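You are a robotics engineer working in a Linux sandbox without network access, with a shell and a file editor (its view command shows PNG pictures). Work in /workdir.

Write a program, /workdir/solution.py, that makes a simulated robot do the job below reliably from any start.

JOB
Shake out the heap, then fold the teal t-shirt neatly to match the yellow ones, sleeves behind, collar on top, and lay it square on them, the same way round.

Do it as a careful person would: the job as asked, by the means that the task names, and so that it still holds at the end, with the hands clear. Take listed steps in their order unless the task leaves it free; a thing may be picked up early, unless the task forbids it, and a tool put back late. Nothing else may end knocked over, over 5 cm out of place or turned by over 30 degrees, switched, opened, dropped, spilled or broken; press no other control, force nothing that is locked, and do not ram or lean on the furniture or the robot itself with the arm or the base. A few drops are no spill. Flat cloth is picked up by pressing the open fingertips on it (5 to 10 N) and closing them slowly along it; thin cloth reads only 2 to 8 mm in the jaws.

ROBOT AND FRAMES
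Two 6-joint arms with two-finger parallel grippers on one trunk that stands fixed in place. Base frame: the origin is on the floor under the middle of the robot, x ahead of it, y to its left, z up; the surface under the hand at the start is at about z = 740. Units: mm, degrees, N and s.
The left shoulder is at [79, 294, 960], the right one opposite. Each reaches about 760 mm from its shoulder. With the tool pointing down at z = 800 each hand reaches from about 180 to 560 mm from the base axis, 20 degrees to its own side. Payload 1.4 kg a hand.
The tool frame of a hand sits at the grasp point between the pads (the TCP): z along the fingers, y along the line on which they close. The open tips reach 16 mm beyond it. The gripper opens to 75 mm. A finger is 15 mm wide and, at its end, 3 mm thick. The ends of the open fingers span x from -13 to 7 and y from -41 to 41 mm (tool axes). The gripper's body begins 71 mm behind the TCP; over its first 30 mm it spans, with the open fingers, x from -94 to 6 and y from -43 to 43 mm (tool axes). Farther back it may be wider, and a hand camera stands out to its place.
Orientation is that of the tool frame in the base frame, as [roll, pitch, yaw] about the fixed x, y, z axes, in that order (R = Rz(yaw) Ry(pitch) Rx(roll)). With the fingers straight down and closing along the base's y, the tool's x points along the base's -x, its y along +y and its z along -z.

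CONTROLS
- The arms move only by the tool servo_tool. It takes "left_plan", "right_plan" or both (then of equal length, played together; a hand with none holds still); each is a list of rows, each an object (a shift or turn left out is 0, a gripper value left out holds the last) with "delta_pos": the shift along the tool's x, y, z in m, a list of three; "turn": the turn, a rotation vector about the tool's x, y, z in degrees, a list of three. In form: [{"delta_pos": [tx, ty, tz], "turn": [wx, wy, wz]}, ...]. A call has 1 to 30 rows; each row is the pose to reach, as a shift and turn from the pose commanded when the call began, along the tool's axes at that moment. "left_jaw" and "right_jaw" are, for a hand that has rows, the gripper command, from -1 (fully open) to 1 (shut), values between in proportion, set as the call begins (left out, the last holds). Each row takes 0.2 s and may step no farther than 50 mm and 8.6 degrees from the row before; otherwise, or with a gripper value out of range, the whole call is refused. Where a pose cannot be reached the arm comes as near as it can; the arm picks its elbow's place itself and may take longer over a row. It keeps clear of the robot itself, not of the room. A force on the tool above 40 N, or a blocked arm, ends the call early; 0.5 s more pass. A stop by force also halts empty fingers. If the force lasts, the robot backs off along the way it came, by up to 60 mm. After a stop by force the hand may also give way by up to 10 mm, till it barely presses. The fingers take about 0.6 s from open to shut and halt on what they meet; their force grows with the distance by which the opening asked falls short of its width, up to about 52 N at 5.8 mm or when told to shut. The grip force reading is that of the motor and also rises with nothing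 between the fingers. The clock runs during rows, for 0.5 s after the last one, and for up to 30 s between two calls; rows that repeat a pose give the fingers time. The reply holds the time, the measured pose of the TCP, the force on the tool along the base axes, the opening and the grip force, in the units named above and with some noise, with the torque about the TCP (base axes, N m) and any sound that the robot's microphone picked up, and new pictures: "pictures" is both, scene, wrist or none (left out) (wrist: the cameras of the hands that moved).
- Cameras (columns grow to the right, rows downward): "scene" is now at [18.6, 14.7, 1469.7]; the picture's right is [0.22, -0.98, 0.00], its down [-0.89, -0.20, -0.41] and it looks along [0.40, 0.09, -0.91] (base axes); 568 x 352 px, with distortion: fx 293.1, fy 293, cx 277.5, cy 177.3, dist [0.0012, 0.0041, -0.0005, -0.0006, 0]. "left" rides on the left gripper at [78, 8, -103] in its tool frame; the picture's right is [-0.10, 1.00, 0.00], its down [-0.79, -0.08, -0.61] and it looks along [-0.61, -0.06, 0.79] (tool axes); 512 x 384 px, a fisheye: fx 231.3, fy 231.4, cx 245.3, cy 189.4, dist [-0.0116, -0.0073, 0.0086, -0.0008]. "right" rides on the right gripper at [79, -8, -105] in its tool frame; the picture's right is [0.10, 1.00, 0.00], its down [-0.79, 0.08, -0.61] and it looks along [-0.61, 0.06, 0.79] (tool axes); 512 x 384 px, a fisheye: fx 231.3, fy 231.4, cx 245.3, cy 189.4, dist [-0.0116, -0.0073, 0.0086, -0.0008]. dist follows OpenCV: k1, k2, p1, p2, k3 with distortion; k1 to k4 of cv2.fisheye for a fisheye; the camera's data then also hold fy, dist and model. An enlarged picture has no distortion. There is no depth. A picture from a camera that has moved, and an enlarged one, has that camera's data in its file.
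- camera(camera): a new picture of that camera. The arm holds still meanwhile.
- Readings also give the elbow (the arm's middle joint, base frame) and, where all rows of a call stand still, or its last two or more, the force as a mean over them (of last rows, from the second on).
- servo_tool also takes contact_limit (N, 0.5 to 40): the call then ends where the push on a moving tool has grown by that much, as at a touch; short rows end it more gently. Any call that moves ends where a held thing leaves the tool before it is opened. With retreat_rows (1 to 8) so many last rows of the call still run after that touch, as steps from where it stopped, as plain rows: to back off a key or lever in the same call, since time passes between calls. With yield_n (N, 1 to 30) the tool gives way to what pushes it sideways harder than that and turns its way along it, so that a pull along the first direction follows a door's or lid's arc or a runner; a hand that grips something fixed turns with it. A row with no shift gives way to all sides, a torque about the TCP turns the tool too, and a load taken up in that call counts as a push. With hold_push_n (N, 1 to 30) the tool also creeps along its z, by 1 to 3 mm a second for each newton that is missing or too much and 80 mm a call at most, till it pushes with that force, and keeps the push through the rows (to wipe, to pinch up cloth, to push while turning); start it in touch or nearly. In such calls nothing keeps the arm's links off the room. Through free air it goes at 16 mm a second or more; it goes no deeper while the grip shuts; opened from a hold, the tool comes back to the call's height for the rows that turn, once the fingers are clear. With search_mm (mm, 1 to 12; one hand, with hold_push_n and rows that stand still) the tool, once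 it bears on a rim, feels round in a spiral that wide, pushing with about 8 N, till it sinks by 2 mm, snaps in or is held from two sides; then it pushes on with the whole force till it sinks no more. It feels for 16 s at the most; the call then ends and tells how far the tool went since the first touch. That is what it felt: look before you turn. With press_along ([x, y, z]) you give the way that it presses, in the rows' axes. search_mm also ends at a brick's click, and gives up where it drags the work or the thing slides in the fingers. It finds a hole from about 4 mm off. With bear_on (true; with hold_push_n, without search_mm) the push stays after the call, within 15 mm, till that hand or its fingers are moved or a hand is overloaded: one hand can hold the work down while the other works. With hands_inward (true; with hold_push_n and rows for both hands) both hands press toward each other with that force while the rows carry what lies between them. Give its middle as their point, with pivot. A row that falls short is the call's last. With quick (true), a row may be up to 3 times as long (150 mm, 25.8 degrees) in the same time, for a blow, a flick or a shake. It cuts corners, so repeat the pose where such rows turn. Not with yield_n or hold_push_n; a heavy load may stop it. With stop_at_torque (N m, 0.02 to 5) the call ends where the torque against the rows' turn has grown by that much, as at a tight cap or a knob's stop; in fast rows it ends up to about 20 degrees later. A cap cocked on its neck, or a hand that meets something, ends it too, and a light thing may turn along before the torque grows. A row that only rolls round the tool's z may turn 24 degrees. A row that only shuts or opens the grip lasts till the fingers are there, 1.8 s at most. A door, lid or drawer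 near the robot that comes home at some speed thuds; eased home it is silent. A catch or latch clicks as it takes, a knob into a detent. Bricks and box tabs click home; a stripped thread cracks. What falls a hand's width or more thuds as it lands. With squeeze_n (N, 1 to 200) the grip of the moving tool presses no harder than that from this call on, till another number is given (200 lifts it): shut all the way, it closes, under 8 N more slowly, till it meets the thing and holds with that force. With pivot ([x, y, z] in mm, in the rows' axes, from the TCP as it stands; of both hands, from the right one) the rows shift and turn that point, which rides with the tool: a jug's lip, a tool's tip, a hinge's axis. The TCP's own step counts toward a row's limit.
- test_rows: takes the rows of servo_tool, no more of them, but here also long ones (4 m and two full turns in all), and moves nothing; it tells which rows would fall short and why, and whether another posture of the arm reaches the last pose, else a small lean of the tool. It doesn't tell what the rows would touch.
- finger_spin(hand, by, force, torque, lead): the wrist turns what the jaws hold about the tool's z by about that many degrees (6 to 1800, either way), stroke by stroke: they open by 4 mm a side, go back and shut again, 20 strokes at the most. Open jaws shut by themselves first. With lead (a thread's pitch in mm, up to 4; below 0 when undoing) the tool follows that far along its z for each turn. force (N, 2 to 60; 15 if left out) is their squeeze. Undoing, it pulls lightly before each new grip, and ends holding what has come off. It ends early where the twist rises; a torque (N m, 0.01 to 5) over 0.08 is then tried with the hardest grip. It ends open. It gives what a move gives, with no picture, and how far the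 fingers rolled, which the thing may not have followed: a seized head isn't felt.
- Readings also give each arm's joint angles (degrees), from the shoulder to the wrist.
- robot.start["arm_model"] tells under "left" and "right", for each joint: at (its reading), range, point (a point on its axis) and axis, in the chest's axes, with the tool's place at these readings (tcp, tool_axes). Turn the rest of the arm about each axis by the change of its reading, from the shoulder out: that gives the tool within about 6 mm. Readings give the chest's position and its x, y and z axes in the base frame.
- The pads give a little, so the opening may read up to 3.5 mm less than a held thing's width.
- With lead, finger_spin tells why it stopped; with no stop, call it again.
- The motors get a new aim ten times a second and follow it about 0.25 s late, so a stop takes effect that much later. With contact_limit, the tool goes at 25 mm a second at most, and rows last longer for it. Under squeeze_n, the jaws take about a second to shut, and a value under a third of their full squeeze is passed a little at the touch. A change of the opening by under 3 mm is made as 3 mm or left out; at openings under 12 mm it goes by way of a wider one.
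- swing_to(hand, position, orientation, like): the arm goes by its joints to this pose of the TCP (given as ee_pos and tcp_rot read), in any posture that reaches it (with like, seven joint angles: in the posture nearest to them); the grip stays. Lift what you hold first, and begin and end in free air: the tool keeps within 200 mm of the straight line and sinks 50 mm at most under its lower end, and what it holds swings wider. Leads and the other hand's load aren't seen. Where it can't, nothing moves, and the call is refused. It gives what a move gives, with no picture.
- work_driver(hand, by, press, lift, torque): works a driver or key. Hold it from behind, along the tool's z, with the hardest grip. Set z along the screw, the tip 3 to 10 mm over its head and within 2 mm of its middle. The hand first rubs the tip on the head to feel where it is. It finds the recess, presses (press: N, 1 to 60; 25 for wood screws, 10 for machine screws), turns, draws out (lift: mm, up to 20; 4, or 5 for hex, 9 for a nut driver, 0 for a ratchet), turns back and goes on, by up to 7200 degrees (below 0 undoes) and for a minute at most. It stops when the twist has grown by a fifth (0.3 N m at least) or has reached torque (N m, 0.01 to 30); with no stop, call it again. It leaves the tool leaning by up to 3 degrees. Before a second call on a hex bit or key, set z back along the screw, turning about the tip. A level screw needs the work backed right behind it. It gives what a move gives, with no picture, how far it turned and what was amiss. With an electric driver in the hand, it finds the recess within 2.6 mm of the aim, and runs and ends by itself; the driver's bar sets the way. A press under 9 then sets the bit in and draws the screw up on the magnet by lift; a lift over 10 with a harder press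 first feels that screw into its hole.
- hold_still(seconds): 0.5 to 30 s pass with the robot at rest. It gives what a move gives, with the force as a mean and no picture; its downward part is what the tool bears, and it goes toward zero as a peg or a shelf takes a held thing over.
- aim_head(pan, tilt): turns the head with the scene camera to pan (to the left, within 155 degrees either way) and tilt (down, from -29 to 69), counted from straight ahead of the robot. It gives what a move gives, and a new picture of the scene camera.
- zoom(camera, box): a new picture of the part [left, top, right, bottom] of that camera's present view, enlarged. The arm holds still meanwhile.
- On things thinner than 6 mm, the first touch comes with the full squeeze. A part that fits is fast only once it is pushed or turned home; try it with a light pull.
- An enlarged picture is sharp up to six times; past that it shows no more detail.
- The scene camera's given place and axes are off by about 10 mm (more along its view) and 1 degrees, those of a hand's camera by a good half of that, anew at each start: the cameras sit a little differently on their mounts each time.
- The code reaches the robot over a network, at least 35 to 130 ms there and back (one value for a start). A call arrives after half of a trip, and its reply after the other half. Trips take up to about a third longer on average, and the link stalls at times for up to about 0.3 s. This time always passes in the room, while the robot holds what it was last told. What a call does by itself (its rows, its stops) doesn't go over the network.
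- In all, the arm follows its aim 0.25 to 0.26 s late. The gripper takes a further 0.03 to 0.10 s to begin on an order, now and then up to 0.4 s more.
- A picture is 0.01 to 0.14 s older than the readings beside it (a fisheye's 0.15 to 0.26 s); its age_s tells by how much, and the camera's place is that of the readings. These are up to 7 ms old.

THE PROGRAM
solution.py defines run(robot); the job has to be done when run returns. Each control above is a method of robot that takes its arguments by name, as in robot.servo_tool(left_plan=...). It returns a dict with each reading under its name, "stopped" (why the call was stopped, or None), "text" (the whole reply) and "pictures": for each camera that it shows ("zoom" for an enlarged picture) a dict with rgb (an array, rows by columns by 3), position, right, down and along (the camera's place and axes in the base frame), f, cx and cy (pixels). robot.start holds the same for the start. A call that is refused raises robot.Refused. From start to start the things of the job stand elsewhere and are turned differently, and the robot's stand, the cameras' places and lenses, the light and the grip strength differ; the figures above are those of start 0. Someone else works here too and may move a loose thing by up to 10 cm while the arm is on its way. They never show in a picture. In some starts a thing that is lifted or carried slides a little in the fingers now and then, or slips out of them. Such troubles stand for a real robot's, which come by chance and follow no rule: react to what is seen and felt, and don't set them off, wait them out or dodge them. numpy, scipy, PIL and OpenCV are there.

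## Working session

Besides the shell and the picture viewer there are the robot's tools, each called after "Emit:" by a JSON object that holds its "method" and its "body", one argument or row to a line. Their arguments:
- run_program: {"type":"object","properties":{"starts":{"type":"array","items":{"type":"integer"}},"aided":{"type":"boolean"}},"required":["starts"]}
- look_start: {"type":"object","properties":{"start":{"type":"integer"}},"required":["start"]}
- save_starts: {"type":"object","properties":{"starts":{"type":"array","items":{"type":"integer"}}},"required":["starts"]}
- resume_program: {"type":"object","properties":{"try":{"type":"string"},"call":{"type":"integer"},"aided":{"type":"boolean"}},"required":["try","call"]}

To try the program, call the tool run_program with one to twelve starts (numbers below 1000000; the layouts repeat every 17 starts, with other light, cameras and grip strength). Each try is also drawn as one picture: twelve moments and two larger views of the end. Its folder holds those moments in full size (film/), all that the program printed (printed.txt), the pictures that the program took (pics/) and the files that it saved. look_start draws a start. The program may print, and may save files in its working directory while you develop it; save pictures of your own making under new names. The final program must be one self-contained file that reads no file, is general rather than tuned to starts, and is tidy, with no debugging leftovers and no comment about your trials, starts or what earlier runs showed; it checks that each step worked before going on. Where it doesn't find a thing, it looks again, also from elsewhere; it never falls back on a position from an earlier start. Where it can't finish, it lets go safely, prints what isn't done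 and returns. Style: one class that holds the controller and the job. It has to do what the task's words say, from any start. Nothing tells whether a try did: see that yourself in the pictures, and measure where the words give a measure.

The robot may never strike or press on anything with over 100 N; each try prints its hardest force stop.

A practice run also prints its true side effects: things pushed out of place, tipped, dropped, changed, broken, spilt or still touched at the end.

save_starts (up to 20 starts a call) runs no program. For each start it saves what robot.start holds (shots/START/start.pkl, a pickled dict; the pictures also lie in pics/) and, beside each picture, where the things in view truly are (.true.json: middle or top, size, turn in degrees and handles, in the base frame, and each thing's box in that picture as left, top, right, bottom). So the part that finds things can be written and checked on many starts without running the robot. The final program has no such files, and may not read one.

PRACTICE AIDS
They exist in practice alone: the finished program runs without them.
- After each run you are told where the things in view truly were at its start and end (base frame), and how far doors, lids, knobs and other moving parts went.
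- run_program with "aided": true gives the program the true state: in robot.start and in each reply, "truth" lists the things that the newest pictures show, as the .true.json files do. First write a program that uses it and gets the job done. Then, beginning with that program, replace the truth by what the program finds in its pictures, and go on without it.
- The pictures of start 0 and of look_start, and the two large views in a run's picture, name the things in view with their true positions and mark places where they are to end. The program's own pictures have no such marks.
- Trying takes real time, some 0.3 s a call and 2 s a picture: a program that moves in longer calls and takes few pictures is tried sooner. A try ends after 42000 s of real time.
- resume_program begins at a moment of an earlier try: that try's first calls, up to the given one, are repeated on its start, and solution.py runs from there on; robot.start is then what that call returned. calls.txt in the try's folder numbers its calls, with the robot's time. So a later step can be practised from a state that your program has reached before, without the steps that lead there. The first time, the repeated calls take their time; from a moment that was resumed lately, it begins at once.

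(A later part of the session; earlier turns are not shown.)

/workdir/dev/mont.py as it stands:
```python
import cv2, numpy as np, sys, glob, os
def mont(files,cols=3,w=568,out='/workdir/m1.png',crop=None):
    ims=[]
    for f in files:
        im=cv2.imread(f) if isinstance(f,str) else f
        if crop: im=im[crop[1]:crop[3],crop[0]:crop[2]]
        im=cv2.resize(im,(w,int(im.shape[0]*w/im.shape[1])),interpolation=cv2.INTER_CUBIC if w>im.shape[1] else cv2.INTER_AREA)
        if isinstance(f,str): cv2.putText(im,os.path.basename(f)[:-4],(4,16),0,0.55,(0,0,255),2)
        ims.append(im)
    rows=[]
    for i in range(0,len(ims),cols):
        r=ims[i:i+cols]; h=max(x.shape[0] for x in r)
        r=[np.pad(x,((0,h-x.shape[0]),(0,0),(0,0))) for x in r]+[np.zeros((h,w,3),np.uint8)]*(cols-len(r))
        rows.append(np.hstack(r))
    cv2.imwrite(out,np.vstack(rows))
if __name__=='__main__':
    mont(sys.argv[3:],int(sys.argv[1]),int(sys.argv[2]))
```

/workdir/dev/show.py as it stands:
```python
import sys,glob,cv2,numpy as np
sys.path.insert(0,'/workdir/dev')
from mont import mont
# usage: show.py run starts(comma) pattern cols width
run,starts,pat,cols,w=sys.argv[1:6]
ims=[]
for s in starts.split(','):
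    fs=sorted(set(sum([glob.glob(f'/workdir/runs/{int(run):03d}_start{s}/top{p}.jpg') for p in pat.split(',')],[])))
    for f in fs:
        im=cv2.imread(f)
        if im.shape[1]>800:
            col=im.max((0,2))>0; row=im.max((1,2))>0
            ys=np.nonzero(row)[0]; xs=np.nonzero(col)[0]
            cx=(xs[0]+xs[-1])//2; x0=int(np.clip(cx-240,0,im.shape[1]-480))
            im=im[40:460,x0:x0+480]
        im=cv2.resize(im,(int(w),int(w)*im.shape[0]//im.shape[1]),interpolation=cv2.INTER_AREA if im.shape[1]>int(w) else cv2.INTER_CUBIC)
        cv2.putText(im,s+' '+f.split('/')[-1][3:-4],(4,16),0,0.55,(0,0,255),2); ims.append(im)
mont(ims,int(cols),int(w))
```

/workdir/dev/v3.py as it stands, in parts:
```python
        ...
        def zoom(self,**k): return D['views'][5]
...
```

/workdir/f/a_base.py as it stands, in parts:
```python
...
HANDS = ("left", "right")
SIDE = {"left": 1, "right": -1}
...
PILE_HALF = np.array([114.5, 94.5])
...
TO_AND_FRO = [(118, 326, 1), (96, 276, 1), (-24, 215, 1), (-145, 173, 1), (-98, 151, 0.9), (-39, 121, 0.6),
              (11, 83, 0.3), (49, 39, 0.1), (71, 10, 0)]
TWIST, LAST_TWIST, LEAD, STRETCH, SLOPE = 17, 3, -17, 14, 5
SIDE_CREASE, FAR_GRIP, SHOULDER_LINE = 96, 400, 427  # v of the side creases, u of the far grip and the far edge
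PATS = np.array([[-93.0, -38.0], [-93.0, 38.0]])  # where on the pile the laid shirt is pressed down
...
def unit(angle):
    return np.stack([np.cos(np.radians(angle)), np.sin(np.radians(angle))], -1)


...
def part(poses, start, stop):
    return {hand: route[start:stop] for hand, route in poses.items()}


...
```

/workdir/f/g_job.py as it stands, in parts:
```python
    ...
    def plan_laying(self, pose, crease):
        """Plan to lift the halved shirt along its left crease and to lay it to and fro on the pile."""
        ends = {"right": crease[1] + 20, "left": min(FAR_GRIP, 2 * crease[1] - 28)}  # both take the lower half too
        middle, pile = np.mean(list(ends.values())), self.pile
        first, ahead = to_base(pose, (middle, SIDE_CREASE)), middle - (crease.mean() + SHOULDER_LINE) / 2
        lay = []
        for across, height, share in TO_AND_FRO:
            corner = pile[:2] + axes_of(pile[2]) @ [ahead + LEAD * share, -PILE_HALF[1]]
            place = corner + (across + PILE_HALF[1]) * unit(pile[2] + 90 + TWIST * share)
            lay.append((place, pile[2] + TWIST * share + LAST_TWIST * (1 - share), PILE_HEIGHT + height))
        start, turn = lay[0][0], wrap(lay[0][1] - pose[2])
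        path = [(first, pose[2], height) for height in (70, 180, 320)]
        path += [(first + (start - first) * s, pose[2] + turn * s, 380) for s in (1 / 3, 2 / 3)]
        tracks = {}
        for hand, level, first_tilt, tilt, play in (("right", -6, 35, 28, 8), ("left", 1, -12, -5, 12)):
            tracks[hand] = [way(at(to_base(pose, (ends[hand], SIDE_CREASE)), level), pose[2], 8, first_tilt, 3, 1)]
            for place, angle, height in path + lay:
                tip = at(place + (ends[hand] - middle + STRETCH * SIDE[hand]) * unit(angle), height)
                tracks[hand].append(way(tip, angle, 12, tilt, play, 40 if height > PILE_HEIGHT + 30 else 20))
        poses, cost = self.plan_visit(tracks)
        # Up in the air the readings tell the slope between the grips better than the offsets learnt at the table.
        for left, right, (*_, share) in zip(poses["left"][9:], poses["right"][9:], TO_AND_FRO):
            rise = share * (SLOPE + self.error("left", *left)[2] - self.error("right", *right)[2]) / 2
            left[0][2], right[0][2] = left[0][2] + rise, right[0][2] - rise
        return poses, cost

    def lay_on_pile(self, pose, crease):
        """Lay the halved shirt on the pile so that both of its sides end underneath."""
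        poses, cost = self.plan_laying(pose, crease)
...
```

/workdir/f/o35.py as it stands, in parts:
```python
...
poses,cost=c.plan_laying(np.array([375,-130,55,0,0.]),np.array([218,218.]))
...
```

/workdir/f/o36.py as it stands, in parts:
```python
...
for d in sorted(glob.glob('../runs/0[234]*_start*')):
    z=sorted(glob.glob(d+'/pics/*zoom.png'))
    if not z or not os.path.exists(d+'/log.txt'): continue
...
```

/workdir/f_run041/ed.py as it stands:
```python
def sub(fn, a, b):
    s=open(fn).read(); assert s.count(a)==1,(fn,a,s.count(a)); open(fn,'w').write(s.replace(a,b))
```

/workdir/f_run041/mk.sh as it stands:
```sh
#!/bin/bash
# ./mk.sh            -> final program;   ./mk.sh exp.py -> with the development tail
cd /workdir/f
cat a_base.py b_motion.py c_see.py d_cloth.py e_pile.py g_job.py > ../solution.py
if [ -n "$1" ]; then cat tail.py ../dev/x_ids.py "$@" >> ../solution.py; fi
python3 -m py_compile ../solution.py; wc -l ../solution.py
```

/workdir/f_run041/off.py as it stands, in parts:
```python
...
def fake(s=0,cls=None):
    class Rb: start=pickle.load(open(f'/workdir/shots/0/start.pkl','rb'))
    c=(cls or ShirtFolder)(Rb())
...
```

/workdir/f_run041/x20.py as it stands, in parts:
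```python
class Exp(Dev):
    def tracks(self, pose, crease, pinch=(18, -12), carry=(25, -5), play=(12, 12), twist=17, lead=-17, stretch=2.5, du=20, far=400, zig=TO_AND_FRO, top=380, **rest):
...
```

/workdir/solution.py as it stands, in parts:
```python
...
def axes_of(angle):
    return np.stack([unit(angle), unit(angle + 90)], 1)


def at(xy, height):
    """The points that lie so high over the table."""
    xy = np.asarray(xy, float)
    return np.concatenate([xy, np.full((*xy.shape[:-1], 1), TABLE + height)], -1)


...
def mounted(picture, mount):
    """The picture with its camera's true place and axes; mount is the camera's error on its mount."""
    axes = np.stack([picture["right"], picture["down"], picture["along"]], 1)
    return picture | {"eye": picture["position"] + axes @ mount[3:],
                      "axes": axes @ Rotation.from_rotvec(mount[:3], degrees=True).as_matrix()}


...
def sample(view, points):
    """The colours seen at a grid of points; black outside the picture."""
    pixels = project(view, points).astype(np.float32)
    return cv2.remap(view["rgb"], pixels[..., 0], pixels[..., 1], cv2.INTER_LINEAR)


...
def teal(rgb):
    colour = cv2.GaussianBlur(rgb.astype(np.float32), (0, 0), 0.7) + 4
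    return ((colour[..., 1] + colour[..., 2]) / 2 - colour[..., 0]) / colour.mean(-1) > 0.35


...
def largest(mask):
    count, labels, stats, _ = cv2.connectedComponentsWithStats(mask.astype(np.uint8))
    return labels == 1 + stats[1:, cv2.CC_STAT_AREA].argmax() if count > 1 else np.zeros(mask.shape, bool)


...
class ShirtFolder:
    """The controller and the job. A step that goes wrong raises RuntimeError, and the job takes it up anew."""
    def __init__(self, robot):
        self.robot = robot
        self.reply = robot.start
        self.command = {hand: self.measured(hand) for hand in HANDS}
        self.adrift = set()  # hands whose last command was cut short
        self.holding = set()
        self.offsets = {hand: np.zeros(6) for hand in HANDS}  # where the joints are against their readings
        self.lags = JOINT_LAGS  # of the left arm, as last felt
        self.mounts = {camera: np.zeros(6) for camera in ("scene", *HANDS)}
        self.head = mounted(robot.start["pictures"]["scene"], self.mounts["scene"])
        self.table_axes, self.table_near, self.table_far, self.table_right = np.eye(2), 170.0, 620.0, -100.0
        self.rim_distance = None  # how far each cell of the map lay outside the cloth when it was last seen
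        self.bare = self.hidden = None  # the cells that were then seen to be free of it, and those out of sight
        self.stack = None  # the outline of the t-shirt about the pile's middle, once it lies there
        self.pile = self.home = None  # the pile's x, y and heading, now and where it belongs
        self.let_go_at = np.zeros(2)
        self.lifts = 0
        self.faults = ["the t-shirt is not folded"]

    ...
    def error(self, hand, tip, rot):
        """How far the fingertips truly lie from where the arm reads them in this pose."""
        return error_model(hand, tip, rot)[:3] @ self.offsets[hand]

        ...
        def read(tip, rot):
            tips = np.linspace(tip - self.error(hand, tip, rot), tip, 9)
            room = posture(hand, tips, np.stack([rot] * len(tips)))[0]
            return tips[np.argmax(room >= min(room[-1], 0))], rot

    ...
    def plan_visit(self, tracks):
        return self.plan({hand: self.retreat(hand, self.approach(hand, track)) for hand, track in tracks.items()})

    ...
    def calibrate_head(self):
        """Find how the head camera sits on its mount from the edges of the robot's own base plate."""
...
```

```bash
cd /workdir; cut -c1-250 runs/042_start2448/log.txt | sed -n '/^SEE 4/,/JUDGE/p'; grep -A1 SHORT runs/042_start2477/log.txt runs/042_start2455/log.txt | cut -c1-330; python3 dev/show.py 042 2448,2473,2458 '*lay_on*' 3 530
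```

```text
SEE 4 share 0.52 t=91 real=591 [(0.55, 763.0, [[326, 132], [594, -47], [581, -143], [257, 57]])]
  FIT [ 364.7 -136.9   58.6    0.3   -0.7] print gaps 6.7 27.0 [218.5 221.3] [0, 35, 12, 26, 10, 9]
  plan 101 r 59/35/0 59/30/10 59/30/10 59/30/20 46/30/30 24/30/50 2/35/60 12/35/50 22/30/40 22/30/30 21/30/30 16/30/30 12/30/30 9/30/30 8/35/30 8/40/30 8/30/20 8/25/10 | l 59/-10/0 59/-5/0 59/-5/-10 59/-5/-20 46/0/-30 44/5/-40 42/10/-50 32/10/-40 22/
OP lay_on_pile {'right': array([297.2, -64.7, 734. ]), 'left': array([380.2,  71.2, 741. ])} {'right': '59/35/0', 'left': '59/-10/0'}
  aim r None q [-0.5  0.4 -0.3  1.6  0.3 -3.5] shift [ 0.6 -7.8 -7. ]
  aim l None q [ 0.4  0.2 -0.3  0.8 -0.  -1.3] shift [0.1 2.6 0.5]
    press 9 t=101.4 real=627 | r p=[305 -51 757] d=[11  6 14] F=[-3 -2  8] w=59.8 | l p=[384  67 749] d=[-1  2  6] F=[-5  2  2] w=59.9
    stage t=102.5 real=647 | r p=[309 -46 757] d=[21 18 25] F=[-4 -4 15] w=59.8 | l p=[385  66 745] d=[ 5 -3 12] F=[-2  2  5] w=59.9
    stage t=103.5 real=666 | r p=[314 -38 756] d=[33 32 38] F=[-4 -3 18] w=59.8 | l p=[385  65 744] d=[10 -7 21] F=[-2  1  9] w=59.8
    stage t=104.4 real=685 | r p=[320 -28 756] d=[44 47 51] F=[-4 -3 22] w=59.8 | l p=[384  65 744] d=[ 14 -11  29] F=[-1  2 12] w=59.8
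  held t=107.8 real=778 | r p=[318 -38 758] d=[21 19 15] F=[0 0 1] w=3.9 | l p=[383  62 746] d=[ 3 -7  3] F=[ 7 -3  0] w=6.5
  carried t=113.7 real=948 | r p=[ 273  324 1117] d=[ 6 -6  3] F=[-3 -9 -5] w=3.7 | l p=[ 439  391 1114] d=[-9 -2 -5] F=[-8 -8 -7] w=6.2
  carried t=118.8 real=1070 | r p=[371  94 951] d=[ 2  5 -7] F=[7 6 0] w=3.6 | l p=[535 144 966] d=[-11  -3   3] F=[-12   0  -5] w=6.2
  carried t=124.0 real=1219 | r p=[351 322 820] d=[ 5 -1 19] F=[ -5 -15   2] w=3.6 | l p=[530 335 804] d=[-7 -5 12] F=[-2  0  4] w=6.1
  plan 1 l 5/0/0 5/0/0 5/0/0 5/0/0 5/0/0 5/0/0 5/5/0 5/10/0 5/10/0
   glide [359 212 834] miss [-3.  0. -3.] [ 0.1  0.6 -0.2] F [-0. -1.  2.]
   glide [361 212 789] miss [-1. -0. -1.] [-0.1  0.1 -0.1] F [0. 1. 3.]
   glide [366 211 843] miss [ 4. -1.  6.] [-0.3 -0.9 -0.2] F [-0. -1. -4.]
   glide [358 288 836] miss [ 3.  0. -1.] [-0.1 -1.   0.3] F [ 7. -1. -2.]
   glide [352 288 791] miss [-2.  0.  1.] [ 0.1  0.3 -0.1] F [ 0. -1.  4.]
   glide [355 288 835] miss [-0.  0. -2.] [ 0.1  0.  -0. ] F [ 0. -1. -3.]
SEE 5 share 0.27 t=150 real=1421 [(0.28, 817.0, [[560, 302], [557, 231], [500, 304], [473, 223]])]
JUDGE ["the t-shirt is off the pile's edges"] edges [[-87.0, 132.0], [-99.0, 97.0]] extremes [[-92.0, 145.0], [-100.0, 100.0]] pile [450.7 258.2   4.9]
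runs/042_start2477/log.txt:SHORT None ['left hand out of reach, approached as far as the arm can: row 28 (row 28: joint 4 at its end (1 is at the shoulder); short by 11.0 mm and 1.0 degrees)']
runs/042_start2477/log.txt-   at t=109.8 real=929 | r p=[ 294  334 1108] d=[10 -8 -2] F=[ -2 -12  -7] w=4.5 | l p=[ 464  392 1121] d=[-3 -1 -2] F=[ -9  -8 -10] w=6.3
--
runs/042_start2455/log.txt:SHORT None ["left hand out of reach, approached as far as the arm can: row 1 (row 1: the arm can't take that pose from this posture; short by 0.0 mm and 3.0 degrees)"]
runs/042_start2455/log.txt-   at t=125.1 real=1173 | r p=[355 294 799] d=[ 3  3 14] F=[-4 -8  2] w=35.3 | l p=[508 319 803] d=[-18 -10  11] F=[-6 -1  0] w=35.3
```

View /workdir/m1.png

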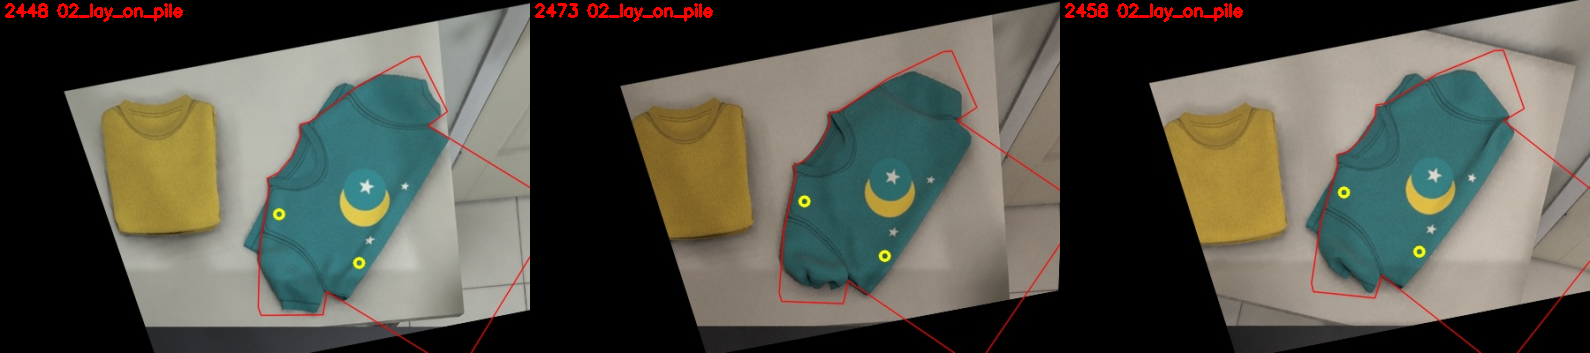

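```bash
cd /workdir/f; cat > p24.py <<'E'
from ed import sub
sub('g_job.py', '''        poses, cost = self.plan_visit(tracks)
        # Up in the air the readings tell the slope between the grips better than the offsets learnt at the table.
        for left, right, (*_, share) in zip(poses["left"][9:], poses["right"][9:], TO_AND_FRO):
            rise = share * (SLOPE + self.error("left", *left)[2] - self.error("right", *right)[2]) / 2
            left[0][2], right[0][2] = left[0][2] + rise, right[0][2] - rise
        return poses, cost
''', '''        # Up in the air the readings tell the slope between the grips better than the offsets learnt at the table.
        draft = part(self.plan_visit(tracks)[0], 0, -3)
        for index, (*_, share) in enumerate(TO_AND_FRO, -len(lay)):
            slope = SLOPE + sum(SIDE[hand] * self.error(hand, *draft[hand][index])[2] for hand in HANDS)
            for hand, track in tracks.items():
                track[index][0][2] += SIDE[hand] * share * slope / 2
        return self.plan_visit(tracks)
''')
sub('g_job.py', "[ahead + LEAD * share, -PILE_HALF[1]]", "[ahead - OVERSHOOT + LEAD * share, -PILE_HALF[1]]")
sub('a_base.py', '''TWIST, LAST_TWIST, LEAD, STRETCH, SLOPE = 17, 3, -17, 14, 5
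''', '''TWIST, LAST_TWIST, LEAD = 17, 3, -17
STRETCH, SLOPE = 14, 5  # each grip pulls so far outward, and the far one is so much higher
OVERSHOOT = 6  # the cloth comes down so much nearer the pile's collar than it is aimed
''')
E
python3 p24.py; ./mk.sh none.py; time python3 o35.py | sed -n '1p;9,20p'; ./mk.sh; awk 'length>120' ../solution.py; python3 -m pyflakes ../solution.py 2>&1 | head; grep -n "#" ../solution.py | grep -iv "^.*# ---" | cut -c1-170; python3 -c "
print([(s,s%17) for s in range(6001,6019)])"
```

```text
1711 ../solution.py
76.16489722595126
7 [ 420.  193. 1120.] [ 284.   59. 1120.] 1121.0 1133.0
8 [ 426.  295. 1120.] [ 269.  188. 1120.] 1120.0 1139.0
9 [ 431.  396. 1123.] [ 257.  318. 1093.] 1123.0 1111.0
10 [ 440.  376. 1072.] [ 266.  298. 1044.] 1072.0 1066.0
11 [ 488.  266. 1009.] [315. 189. 985.] 1008.0 1003.0
12 [538. 155. 966.] [364.  78. 944.] 965.0 960.0
13 [521. 196. 944.] [346. 123. 922.] 942.0 940.0
14 [511. 247. 911.] [330. 187. 895.] 909.0 914.0
15 [512. 291. 869.] [328. 244. 861.] 867.0 880.0
16 [517. 325. 822.] [331. 288. 820.] 820.0 840.0
17 [520. 346. 792.] [333. 313. 792.] 790.0 813.0
18 [520. 346. 862.] [333. 313. 862.] 861.0 884.0
1503 ../solution.py
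python3.13: No module named pyflakes
24:# The robot's own build: fingertip in the tool frame, base plate, arm links, balls that cover a hand.
29:JOINT_GIVE = np.degrees(1 / np.array([80e3, 80e3, 80e3, 40e3, 30e3, 30e3]))  # per N mm
30:JOINT_PLAY = np.array([0.7, 0.7, 0.7, 2.0, 2.0, 2.0])  # how far the joints may lie from their readings
31:JOINT_LAGS = np.array([[-0.3, -1.9, -1.4, -1.1, -0.75, -0.8], [0.2, 1.2, 0.9, 1.0, 0.75, 0.8]])  # by friction, each way
40:# The t-shirt's pattern: u runs from the hem to the collar, v across it.
44:PRINT = np.array([[279.6, 17.2], [300.7, -23.7], [245.0, 54.3], [243.0, -53.7]])  # the moon and the stars
49:# The outline of a folded t-shirt on the pile about its middle, and half its length and width.
53:CLOTH, PILE_HEIGHT, STACK_HEIGHT = 2.0, 42.0, 52.0  # heights of the open shirt, the pile, and the shirt's rim on it
55:# The outline (across, down) of the shirt when it hangs from one point.
57:# The way of the grips over the pile: to its left, over its top, and how much of the twist and the lead is left.
61:STRETCH, SLOPE = 14, 5  # each grip pulls so far outward, and the far one is so much higher
62:OVERSHOOT = 6  # the cloth comes down so much nearer the pile's collar than it is aimed
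63:SIDE_CREASE, FAR_GRIP, SHOULDER_LINE = 96, 400, 427  # v of the side creases, u of the far grip and the far edge
64:PATS = np.array([[-93.0, -38.0], [-93.0, 38.0]])  # where on the pile the laid shirt is pressed down
65:MOST_SLANT, MOST_BEND = 7, 0.33  # of a push: against the side that it bears on, and its turn per mm
66:THIN = 1.4  # jaws that read less than this are empty
69:# The grid on which the table is seen from above.
322:        self.adrift = set()  # hands whose last command was cut short
324:        self.offsets = {hand: np.zeros(6) for hand in HANDS}  # where the joints are against their readings
325:        self.lags = JOINT_LAGS  # of the left arm, as last felt
329:        self.rim_distance = None  # how far each cell of the map lay outside the cloth when it was last seen
330:        self.bare = self.hidden = None  # the cells that were then seen to be free of it, and those out of sight
331:        self.stack = None  # the outline of the t-shirt about the pile's middle, once it lies there
332:        self.pile = self.home = None  # the pile's x, y and heading, now and where it belongs
926:        with suppress(RuntimeError):  # parking takes over where the retreat falls short
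1224:        change[:2] += 22 * unit(heading(change)) + [9, 0]  # the soft arm trails its command
1374:        ends = {"right": crease[1] + 20, "left": min(FAR_GRIP, 2 * crease[1] - 28)}  # both take the lower half too
1391:        # Up in the air the readings tell the slope between the grips better than the offsets learnt at the table.
1437:        allowed = [22, 15]  # lengthwise, the collar's tips and the slanting view add to what sticks out
[(6001, 0), (6002, 1), (6003, 2), (6004, 3), (6005, 4), (6006, 5), (6007, 6), (6008, 7), (6009, 8), (6010, 9), (6011, 10), (6012, 11), (6013, 12), (6014, 13), (6015, 14), (6016, 15), (6017, 16), (6018, 0)]
real	0m6.921s
user	0m11.507s
sys	0m0.437s
```

Emit:
{"method": "run_program", "body": {
  "starts": [6001,6002,6003,6004,6005,6006,6007,6008,6009,6010,6011,6012]
}}

```text
start 6001: the program ran to its end; ended at 216 s after 113 calls; force stops 0; side effects: none; picture: runs/043_start6001/film.png
truly, at the start (base frame, mm): teal t-shirt middle [461.0, 77.0, 742.0], its own corners (two of the hem, then the upper outer ends) [[220.0, 230.0, 742.0], [239.0, -102.0, 742.0], [589.0, -169.0, 743.0], [561.0, 335.0, 743.0]], the middle of its top edge [663.0, 88.0, 742.0], 100% lying open; folded yellow t-shirt middle [441.0, 492.0, 771.0], turned -57.0 degrees; folded yellow t-shirt middle [448.0, 497.0, 750.0], turned -60.0 degrees
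truly, at the end (base frame, mm): teal t-shirt middle [433.0, 471.0, 794.0], its own corners (two of the hem, then the upper outer ends) [[503.0, 551.0, 783.0], [506.0, 511.0, 783.0], [434.0, 518.0, 782.0], [465.0, 450.0, 791.0]], the middle of its top edge [524.0, 536.0, 791.0], 28% lying open; folded yellow t-shirt middle [434.0, 474.0, 771.0], turned -57.0 degrees; folded yellow t-shirt middle [440.0, 476.0, 750.0], turned -58.0 degrees; tea towel middle [-61.0, 650.0, 913.0], its own corners [[116.0, 552.0, 911.0], [113.0, 556.0, 913.0], [107.0, 555.0, 914.0], [102.0, 554.0, 916.0]], 27% lying open
truly, parts that move: blender speed dial turns from 0 (shut) to 120 (open) degrees: 0 at the start, 0 to 0 on the way, 0 at the end
The t-shirt lies folded on the pile.

start 6002: the program ran to its end; ended at 210 s after 111 calls; force stops 0; side effects: none; picture: runs/043_start6002/film.png
truly, at the start (base frame, mm): teal t-shirt middle [412.0, 133.0, 742.0], its own corners (two of the hem, then the upper outer ends) [[165.0, 276.0, 742.0], [197.0, -55.0, 742.0], [550.0, -108.0, 743.0], [502.0, 395.0, 743.0]], the middle of its top edge [614.0, 152.0, 742.0], 100% lying open; folded yellow t-shirt middle [306.0, 492.0, 771.0], turned -72.0 degrees; folded yellow t-shirt middle [315.0, 505.0, 750.0], turned -75.0 degrees
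truly, at the end (base frame, mm): teal t-shirt middle [316.0, 490.0, 792.0], its own corners (two of the hem, then the upper outer ends) [[409.0, 557.0, 785.0], [399.0, 507.0, 783.0], [313.0, 545.0, 783.0], [335.0, 452.0, 791.0]], the middle of its top edge [422.0, 523.0, 787.0], 28% lying open; folded yellow t-shirt middle [330.0, 490.0, 771.0], turned -73.0 degrees; folded yellow t-shirt middle [340.0, 497.0, 750.0], turned -73.0 degrees
The t-shirt lies folded on the pile.

start 6003: the program ran to its end; ended at 167 s after 87 calls; force stops 0; side effects: none; picture: runs/043_start6003/film.png
truly, at the start (base frame, mm): teal t-shirt middle [449.0, -44.0, 742.0], its own corners (two of the hem, then the upper outer ends) [[263.0, 172.0, 742.0], [184.0, -151.0, 742.0], [500.0, -317.0, 743.0], [620.0, 173.0, 743.0]], the middle of its top edge [646.0, -93.0, 742.0], 100% lying open; folded yellow t-shirt middle [455.0, 437.0, 771.0], turned -103.0 degrees; folded yellow t-shirt middle [466.0, 438.0, 750.0], turned -106.0 degrees
truly, at the end (base frame, mm): teal t-shirt middle [443.0, 427.0, 792.0], its own corners (two of the hem, then the upper outer ends) [[550.0, 418.0, 783.0], [514.0, 379.0, 783.0], [457.0, 464.0, 783.0], [455.0, 379.0, 792.0]], the middle of its top edge [553.0, 397.0, 785.0], 29% lying open; tea towel middle [154.0, 703.0, 913.0], its own corners [[286.0, 550.0, 911.0], [286.0, 555.0, 913.0], [279.0, 555.0, 914.0], [274.0, 557.0, 916.0]], 27% lying open; folded yellow t-shirt middle [454.0, 424.0, 771.0], turned -106.0 degrees; folded yellow t-shirt middle [462.0, 422.0, 750.0], turned -105.0 degrees; blender speed dial middle [268.0, 899.0, 995.0], turned to 0.0 degrees (shut 0.0, open 120.0)
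truly, parts that move: blender speed dial turns from 0 (shut) to 120 (open) degrees: 0 at the start, 0 to 0 on the way, 0 at the end
The t-shirt lies folded on the pile.

start 6004: the program ran to its end; ended at 194 s after 98 calls; force stops 0; side effects: none; picture: runs/043_start6004/film.png
truly, at the start (base frame, mm): teal t-shirt middle [427.0, 3.0, 742.0], its own corners (two of the hem, then the upper outer ends) [[237.0, 215.0, 742.0], [165.0, -110.0, 742.0], [485.0, -269.0, 743.0], [594.0, 224.0, 743.0]], the middle of its top edge [625.0, -41.0, 742.0], 100% lying open; folded yellow t-shirt middle [530.0, 452.0, 771.0], turned -88.0 degrees; folded yellow t-shirt middle [542.0, 461.0, 750.0], turned -91.0 degrees
truly, at the end (base frame, mm): teal t-shirt middle [523.0, 435.0, 792.0], its own corners (two of the hem, then the upper outer ends) [[615.0, 456.0, 783.0], [611.0, 393.0, 783.0], [556.0, 469.0, 783.0], [536.0, 397.0, 789.0]], the middle of its top edge [640.0, 443.0, 783.0], 30% lying open; tea towel middle [122.0, 718.0, 913.0], its own corners [[258.0, 568.0, 911.0], [257.0, 573.0, 913.0], [251.0, 574.0, 914.0], [246.0, 575.0, 916.0]], 27% lying open; folded yellow t-shirt middle [533.0, 435.0, 771.0], turned -88.0 degrees; folded yellow t-shirt middle [537.0, 440.0, 750.0], turned -88.0 degrees; blender speed dial middle [232.0, 917.0, 995.0], turned to 0.0 degrees (shut 0.0, open 120.0)
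truly, parts that move: blender speed dial turns from 0 (shut) to 120 (open) degrees: 0 at the start, 0 to 0 on the way, 0 at the end
The t-shirt lies folded on the pile.

start 6005: the program ran to its end; ended at 194 s after 102 calls; force stops 0; side effects: none; picture: runs/043_start6005/film.png
truly, at the start (base frame, mm): teal t-shirt middle [468.0, 53.0, 742.0], its own corners (two of the hem, then the upper outer ends) [[232.0, 213.0, 742.0], [241.0, -119.0, 742.0], [590.0, -196.0, 743.0], [576.0, 308.0, 743.0]], the middle of its top edge [671.0, 59.0, 742.0], 100% lying open; folded yellow t-shirt middle [389.0, 464.0, 771.0], turned -82.0 degrees; folded yellow t-shirt middle [400.0, 473.0, 750.0], turned -85.0 degrees
truly, at the end (base frame, mm): teal t-shirt middle [389.0, 463.0, 792.0], its own corners (two of the hem, then the upper outer ends) [[470.0, 535.0, 783.0], [467.0, 468.0, 783.0], [396.0, 516.0, 783.0], [403.0, 453.0, 787.0]], the middle of its top edge [507.0, 476.0, 783.0], 29% lying open; folded yellow t-shirt middle [413.0, 460.0, 771.0], turned -77.0 degrees; folded yellow t-shirt middle [424.0, 469.0, 750.0], turned -78.0 degrees; tea towel middle [-16.0, 658.0, 913.0], its own corners [[156.0, 553.0, 911.0], [154.0, 557.0, 913.0], [147.0, 556.0, 914.0], [143.0, 556.0, 916.0]], 27% lying open; washing basket middle [444.0, 865.0, 782.0], turned -87.0 degrees
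truly, parts that move: blender speed dial turns from 0 (shut) to 120 (open) degrees: 0 at the start, 0 to 0 on the way, 0 at the end
The t-shirt lies folded on the pile.

start 6006: the program ran to its end; ended at 187 s after 102 calls; force stops 0; side effects: none; picture: runs/043_start6006/film.png
truly, at the start (base frame, mm): teal t-shirt middle [427.0, 78.0, 742.0], its own corners (two of the hem, then the upper outer ends) [[221.0, 275.0, 742.0], [174.0, -54.0, 742.0], [505.0, -188.0, 743.0], [575.0, 312.0, 743.0]], the middle of its top edge [628.0, 50.0, 742.0], 100% lying open; folded yellow t-shirt middle [433.0, 500.0, 771.0], turned -110.0 degrees; folded yellow t-shirt middle [443.0, 500.0, 750.0], turned -113.0 degrees
truly, at the end (base frame, mm): teal t-shirt middle [448.0, 483.0, 793.0], its own corners (two of the hem, then the upper outer ends) [[558.0, 472.0, 783.0], [513.0, 450.0, 783.0], [472.0, 526.0, 783.0], [450.0, 446.0, 795.0]], the middle of its top edge [556.0, 448.0, 786.0], 28% lying open; folded yellow t-shirt middle [456.0, 479.0, 771.0], turned -109.0 degrees; folded yellow t-shirt middle [465.0, 473.0, 750.0], turned -108.0 degrees; tea towel middle [23.0, 737.0, 913.0], its own corners [[181.0, 610.0, 911.0], [180.0, 615.0, 913.0], [173.0, 615.0, 914.0], [168.0, 615.0, 916.0]], 27% lying open
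truly, parts that move: blender speed dial turns from 0 (shut) to 120 (open) degrees: 0 at the start, 0 to 0 on the way, 0 at the end
The t-shirt lies folded on the pile.

start 6007: the program ran to its end; ended at 164 s after 86 calls; force stops 0; side effects: none; picture: runs/043_start6007/film.png
truly, at the start (base frame, mm): teal t-shirt middle [467.0, -36.0, 742.0], its own corners (two of the hem, then the upper outer ends) [[263.0, 163.0, 742.0], [213.0, -166.0, 742.0], [542.0, -303.0, 743.0], [618.0, 196.0, 743.0]], the middle of its top edge [667.0, -67.0, 742.0], 100% lying open; folded yellow t-shirt middle [439.0, 417.0, 771.0], turned -98.0 degrees; folded yellow t-shirt middle [451.0, 420.0, 750.0], turned -101.0 degrees
truly, at the end (base frame, mm): teal t-shirt middle [431.0, 401.0, 793.0], its own corners (two of the hem, then the upper outer ends) [[527.0, 409.0, 783.0], [510.0, 373.0, 783.0], [457.0, 444.0, 783.0], [441.0, 363.0, 795.0]], the middle of its top edge [548.0, 387.0, 783.0], 29% lying open; tea towel middle [123.0, 665.0, 913.0], its own corners [[264.0, 520.0, 911.0], [263.0, 525.0, 913.0], [256.0, 526.0, 914.0], [252.0, 527.0, 916.0]], 27% lying open; folded yellow t-shirt middle [443.0, 403.0, 771.0], turned -97.0 degrees; folded yellow t-shirt middle [455.0, 407.0, 750.0], turned -97.0 degrees; blender speed dial middle [225.0, 868.0, 995.0], turned to 0.0 degrees (shut 0.0, open 120.0)
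truly, parts that move: blender speed dial turns from 0 (shut) to 120 (open) degrees: 0 at the start, 0 to 0 on the way, 0 at the end
The t-shirt lies folded on the pile.

start 6008: the program ran to its end; ended at 214 s after 115 calls; force stops 0; side effects: none; picture: runs/043_start6008/film.png
truly, at the start (base frame, mm): teal t-shirt middle [480.0, 156.0, 742.0], its own corners (two of the hem, then the upper outer ends) [[244.0, 317.0, 742.0], [252.0, -16.0, 742.0], [600.0, -93.0, 743.0], [588.0, 411.0, 743.0]], the middle of its top edge [682.0, 161.0, 742.0], 100% lying open; folded yellow t-shirt middle [379.0, 601.0, 771.0], turned -84.0 degrees; folded yellow t-shirt middle [389.0, 606.0, 750.0], turned -87.0 degrees
truly, at the end (base frame, mm): teal t-shirt middle [377.0, 597.0, 792.0], its own corners (two of the hem, then the upper outer ends) [[487.0, 649.0, 783.0], [444.0, 627.0, 783.0], [362.0, 644.0, 782.0], [384.0, 572.0, 792.0]], the middle of its top edge [492.0, 604.0, 789.0], 29% lying open; folded yellow t-shirt middle [398.0, 593.0, 771.0], turned -81.0 degrees; folded yellow t-shirt middle [410.0, 598.0, 750.0], turned -82.0 degrees; tea towel middle [-37.0, 743.0, 913.0], its own corners [[137.0, 640.0, 911.0], [135.0, 644.0, 913.0], [128.0, 643.0, 914.0], [123.0, 643.0, 916.0]], 27% lying open
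truly, parts that move: blender speed dial turns from 0 (shut) to 120 (open) degrees: 0 at the start, 0 to 0 on the way, 0 at the end
The t-shirt lies folded on the pile.

start 6009: the program ran to its end; ended at 197 s after 109 calls; force stops 0; side effects: none; picture: runs/043_start6009/film.png
truly, at the start (base frame, mm): teal t-shirt middle [469.0, 25.0, 742.0], its own corners (two of the hem, then the upper outer ends) [[226.0, 174.0, 742.0], [250.0, -158.0, 742.0], [601.0, -218.0, 742.0], [565.0, 285.0, 743.0]], the middle of its top edge [671.0, 40.0, 742.0], 100% lying open; folded yellow t-shirt middle [420.0, 485.0, 771.0], turned -75.0 degrees; folded yellow t-shirt middle [430.0, 497.0, 750.0], turned -78.0 degrees
truly, at the end (base frame, mm): teal t-shirt middle [398.0, 475.0, 793.0], its own corners (two of the hem, then the upper outer ends) [[491.0, 550.0, 783.0], [456.0, 485.0, 783.0], [403.0, 515.0, 782.0], [432.0, 466.0, 791.0]], the middle of its top edge [510.0, 508.0, 783.0], 30% lying open; folded yellow t-shirt middle [409.0, 473.0, 771.0], turned -75.0 degrees; folded yellow t-shirt middle [419.0, 482.0, 750.0], turned -76.0 degrees; tea towel middle [-36.0, 629.0, 913.0], its own corners [[137.0, 526.0, 911.0], [135.0, 530.0, 913.0], [129.0, 529.0, 914.0], [124.0, 529.0, 916.0]], 27% lying open; washing basket middle [421.0, 842.0, 782.0], turned -86.0 degrees
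truly, parts that move: blender speed dial turns from 0 (shut) to 120 (open) degrees: 0 at the start, 0 to 0 on the way, 0 at the end
The t-shirt lies folded on the pile.

start 6010: the program ran to its end; ended at 182 s after 102 calls; force stops 0; side effects: none; picture: runs/043_start6010/film.png
truly, at the start (base frame, mm): teal t-shirt middle [451.0, -39.0, 742.0], its own corners (two of the hem, then the upper outer ends) [[243.0, 156.0, 742.0], [200.0, -174.0, 742.0], [532.0, -304.0, 743.0], [597.0, 196.0, 743.0]], the middle of its top edge [652.0, -65.0, 742.0], 100% lying open; folded yellow t-shirt middle [498.0, 355.0, 771.0], turned -112.0 degrees; folded yellow t-shirt middle [508.0, 354.0, 750.0], turned -115.0 degrees
truly, at the end (base frame, mm): teal t-shirt middle [484.0, 345.0, 793.0], its own corners (two of the hem, then the upper outer ends) [[586.0, 334.0, 783.0], [562.0, 271.0, 783.0], [527.0, 364.0, 783.0], [497.0, 338.0, 788.0]], the middle of its top edge [591.0, 306.0, 791.0], 30% lying open; tea towel middle [88.0, 612.0, 913.0], its own corners [[241.0, 480.0, 911.0], [240.0, 485.0, 913.0], [233.0, 484.0, 914.0], [229.0, 485.0, 916.0]], 27% lying open; folded yellow t-shirt middle [492.0, 343.0, 771.0], turned -111.0 degrees; folded yellow t-shirt middle [498.0, 338.0, 750.0], turned -110.0 degrees; blender speed dial middle [172.0, 823.0, 995.0], turned to 0.0 degrees (shut 0.0, open 120.0); washing basket middle [576.0, 742.0, 782.0], turned -96.0 degrees; blender middle [183.0, 915.0, 985.0], turned -6.0 degrees
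truly, parts that move: blender speed dial turns from 0 (shut) to 120 (open) degrees: 0 at the start, 0 to 0 on the way, 0 at the end; top kitchen unit drawer slides from 0 (shut) to 475 (open) mm: 0 at the start, 0 to 0 on the way, 0 at the end
The t-shirt lies folded on the pile.

start 6011: the program ran to its end; ended at 189 s after 99 calls; force stops 0; side effects: none; picture: runs/043_start6011/film.png
truly, at the start (base frame, mm): teal t-shirt middle [436.0, -10.0, 742.0], its own corners (two of the hem, then the upper outer ends) [[247.0, 204.0, 742.0], [173.0, -121.0, 742.0], [491.0, -281.0, 743.0], [604.0, 211.0, 743.0]], the middle of its top edge [633.0, -55.0, 742.0], 100% lying open
truly, at the end (base frame, mm): teal t-shirt middle [514.0, 462.0, 793.0], its own corners (two of the hem, then the upper outer ends) [[602.0, 427.0, 783.0], [589.0, 401.0, 783.0], [536.0, 501.0, 782.0], [516.0, 444.0, 798.0]], the middle of its top edge [609.0, 400.0, 788.0], 28% lying open; tea towel middle [154.0, 720.0, 913.0], its own corners [[291.0, 571.0, 911.0], [290.0, 576.0, 913.0], [283.0, 576.0, 914.0], [279.0, 578.0, 916.0]], 27% lying open; folded yellow t-shirt middle [526.0, 455.0, 771.0], turned -120.0 degrees; folded yellow t-shirt middle [533.0, 450.0, 750.0], turned -119.0 degrees; blender speed dial middle [263.0, 920.0, 995.0], turned to 0.0 degrees (shut 0.0, open 120.0)
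truly, parts that move: blender speed dial turns from 0 (shut) to 120 (open) degrees: 0 at the start, 0 to 0 on the way, 0 at the end
The t-shirt lies folded on the pile.

start 6012: the program ran to its end; ended at 212 s after 120 calls; force stops 0; side effects: none; picture: runs/043_start6012/film.png
truly, at the start (base frame, mm): teal t-shirt middle [415.0, 19.0, 742.0], its own corners (two of the hem, then the upper outer ends) [[170.0, 164.0, 742.0], [199.0, -168.0, 742.0], [552.0, -222.0, 743.0], [507.0, 280.0, 743.0]], the middle of its top edge [617.0, 37.0, 742.0], 100% lying open; folded yellow t-shirt middle [408.0, 465.0, 771.0], turned -105.0 degrees; folded yellow t-shirt middle [417.0, 466.0, 750.0], turned -108.0 degrees
truly, at the end (base frame, mm): teal t-shirt middle [392.0, 444.0, 793.0], its own corners (two of the hem, then the upper outer ends) [[489.0, 435.0, 783.0], [480.0, 399.0, 783.0], [416.0, 487.0, 783.0], [392.0, 403.0, 791.0]], the middle of its top edge [504.0, 419.0, 794.0], 29% lying open; folded yellow t-shirt middle [411.0, 451.0, 771.0], turned -104.0 degrees; folded yellow t-shirt middle [419.0, 447.0, 750.0], turned -104.0 degrees; tea towel middle [-47.0, 623.0, 913.0], its own corners [[124.0, 515.0, 911.0], [122.0, 520.0, 913.0], [115.0, 518.0, 914.0], [110.0, 518.0, 916.0]], 27% lying open; washing basket middle [416.0, 823.0, 782.0], turned -88.0 degrees
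truly, parts that move: blender speed dial turns from 0 (shut) to 120 (open) degrees: 0 at the start, 0 to 0 on the way, 0 at the end
The t-shirt lies folded on the pile.
```

```bash
cd /workdir; cp solution.py solution_043.py; cp -r f f_run043; ls runs/043_start6001 runs/043_start6001/film; cat > dev/final.py <<'E'
"""python3 dev/final.py RUN  (reads dev/true_RUN.txt: start x y turned of the top yellow shirt at the end)"""
import sys,glob,json,os,pickle
exec(open('/workdir/solution_043.py').read())
np.set_printoptions(suppress=True,precision=0)
def load(fn):
    j=json.load(open(fn[:-3]+'json')); d={k:(np.array(v) if isinstance(v,list) else v) for k,v in j.items()}
    d['rgb']=cv2.imread(fn)[...,::-1].copy(); return d
run_=sys.argv[1]; ims=[]
for line in open('/workdir/dev/true_%s.txt'%run_):
    s,x,y,t=map(float,line.split()); s=int(s); pile=np.array([x,y,t+90]); d='/workdir/runs/%s_start%d'%(run_,s)
    class Rb: start=pickle.load(open('/workdir/shots/0/start.pkl','rb'))
    c=ShirtFolder(Rb()); pics=[load(f) for f in sorted(glob.glob(d+'/pics/*_scene.png'))[1:7]]
    c.robot.aim_head=lambda **k:{'pictures':{'scene':pics.pop(0)}}; c.calibrate_head()
    z=sorted(glob.glob(d+'/pics/*zoom.png'),key=lambda f:int(os.path.basename(f).split('_')[0]))[-1]
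    view=mounted(load(z),c.mounts['scene'])
    a,b=np.meshgrid(np.arange(165,-165,-1.),np.arange(150,-150,-1.),indexing='ij')
    rgb=sample(view,at(np.dstack([a,b])@axes_of(pile[2]).T+pile[:2],52)); m=ndimage.binary_fill_holes(largest(teal(rgb)))
    col=[(a[:,j][m[:,j]].min(),a[:,j][m[:,j]].max()) for j in range(75,226) if m[:,j].any()]
    row=[(b[i][m[i]].min(),b[i][m[i]].max()) for i in range(80,260) if m[i].any()]
    print(s,'median edges near/far',np.median(col,0),'right/left',np.median(row,0),'extremes',np.array([a[m].min(),a[m].max(),b[m].min(),b[m].max()]))
    im=np.ascontiguousarray(rgb[...,::-1]); cv2.rectangle(im,(55,50),(244,279),(0,0,255),1); cv2.putText(im,str(s),(4,14),0,0.5,(255,255,255),1); ims.append(cv2.resize(im,(270,297)))
while len(ims)%6: ims.append(ims[0]*0)
cv2.imwrite('/workdir/m1.png',np.vstack([np.hstack(ims[i:i+6]) for i in range(0,len(ims),6)]))
E
cat > dev/true_043.txt <<'E'
6001 434 474 -57
6002 330 490 -73
6003 454 424 -106
6004 533 435 -88
6005 413 460 -77
6006 456 479 -109
6007 443 403 -97
6008 398 593 -81
6009 409 473 -75
6010 492 343 -111
6011 526 455 -120
6012 411 451 -104
E
python3 dev/final.py 043
```

```text
runs/043_start6001:
calls.txt
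film
film.png
pics
printed.txt
solution.py

runs/043_start6001/film:
00_0s.png
01_13s.png
02_23s.png
03_47s.png
04_64s.png
05_77s.png
06_97s.png
07_119s.png
08_149s.png
09_178s.png
10_192s.png
11_216s.png
6001 median edges near/far [-99. 106.] right/left [-95.  88.] extremes [-103.  123.  -97.   90.]
6002 median edges near/far [-111.  103.] right/left [-92.  98.] extremes [-114.  115.  -95.  101.]
6003 median edges near/far [-107.  101.] right/left [-99.  98.] extremes [-119.  114. -102.  100.]
6004 median edges near/far [-111.  100.] right/left [-100.  100.] extremes [-113.  115. -104.  101.]
6005 median edges near/far [-123.   89.] right/left [-90. 103.] extremes [-139.  102.  -91.  108.]
6006 median edges near/far [-104.  103.] right/left [-91.  99.] extremes [-107.  117.  -98.  101.]
6007 median edges near/far [-109.  103.] right/left [-98.  94.] extremes [-112.  117. -100.   96.]
6008 median edges near/far [-116.   96.] right/left [-88.  96.] extremes [-135.  110.  -94.  106.]
6009 median edges near/far [-113.  100.] right/left [-92. 102.] extremes [-117.  116.  -94.  105.]
6010 median edges near/far [-108.  106.] right/left [-104.  101.] extremes [-112.  118. -105.  103.]
6011 median edges near/far [-109.  103.] right/left [-97. 102.] extremes [-115.  116. -100.  105.]
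6012 median edges near/far [-114.   97.] right/left [-105.   84.] extremes [-121.  114. -109.   88.]
```

View /workdir/m1.png

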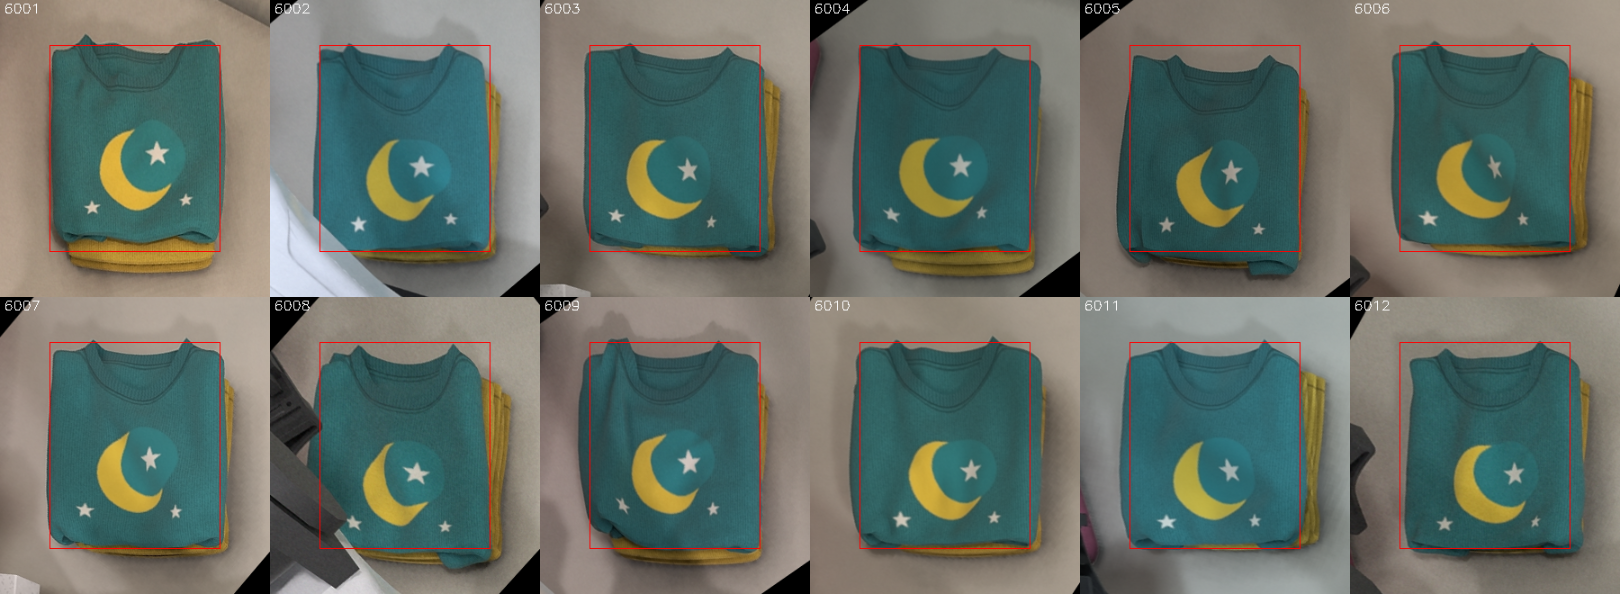

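```bash
cd /workdir/f; python3 - <<'E'
import numpy as np
a=np.vstack([np.load('skew_old.npy'),np.load('skew.npy')])
dz={l:(a[a[:,0]==l,9]-a[a[:,0]==l,12]).mean() for l in range(16)}
ez={l:(a[a[:,0]==l,9]).mean() for l in range(16)}
D=[(0,14),(1,-9),(7,-13),(8,0),(8,2),(9,-6),(10,-10),(12,-7),(12,2),(12,-7),(13,0),(13,-3),(0,3.5),(1,-7),(2,-5),(3,-4),(4,-17),(5,-3),(6,-6),(7,-14),(8,-4),(9,-2),(10,-8),(11,-11)]
y=np.array([d[1] for d in D])
for n,t in (('slope',{l:5-v for l,v in dz.items()}),('ez',ez)):
    x=np.array([t[d[0]] for d in D]); p=np.polyfit(x,y,1); print(n,p.round(2),y.std().round(1),(y-np.polyval(p,x)).std().round(1))
E
cat > p25.py <<'E'
from ed import sub
sub('g_job.py', "                track[index][0][2] += SIDE[hand] * share * slope / 2\n",
    "                track[index][0][:] += slope * np.r_[-OVERSHOOT * unit(pile[2]), SIDE[hand] * share / 2]\n")
sub('g_job.py', "[ahead - OVERSHOOT + LEAD * share, -PILE_HALF[1]]", "[ahead + LEAD * share, -PILE_HALF[1]]")
sub('a_base.py', "OVERSHOOT = 6  # the cloth comes down so much nearer the pile's collar than it is aimed\n",
    "OVERSHOOT = 0.33  # how far the cloth hangs out toward the higher grip, per mm of that slope\n")
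E
python3 p25.py; ./mk.sh none.py; python3 o35.py | sed -n '1p;11,19p'; ./mk.sh; awk 'length>120' ../solution.py
```

```text
slope [ 0.32 -8.11] 6.4 5.4
ez [-0.44 -7.59] 6.4 4.9
1711 ../solution.py
75.62189502630562
9 [ 427.  395. 1123.] [ 253.  318. 1093.] 1123.0 1111.0
10 [ 436.  375. 1072.] [ 262.  298. 1044.] 1072.0 1066.0
11 [ 486.  266. 1009.] [313. 188. 985.] 1009.0 1003.0
12 [536. 155. 966.] [363.  78. 944.] 965.0 960.0
13 [519. 196. 944.] [344. 123. 922.] 943.0 940.0
14 [508. 247. 911.] [328. 187. 895.] 909.0 914.0
15 [509. 291. 869.] [325. 244. 861.] 867.0 880.0
16 [514. 325. 822.] [328. 288. 820.] 821.0 840.0
17 [517. 345. 792.] [330. 312. 792.] 790.0 813.0
1503 ../solution.py
```

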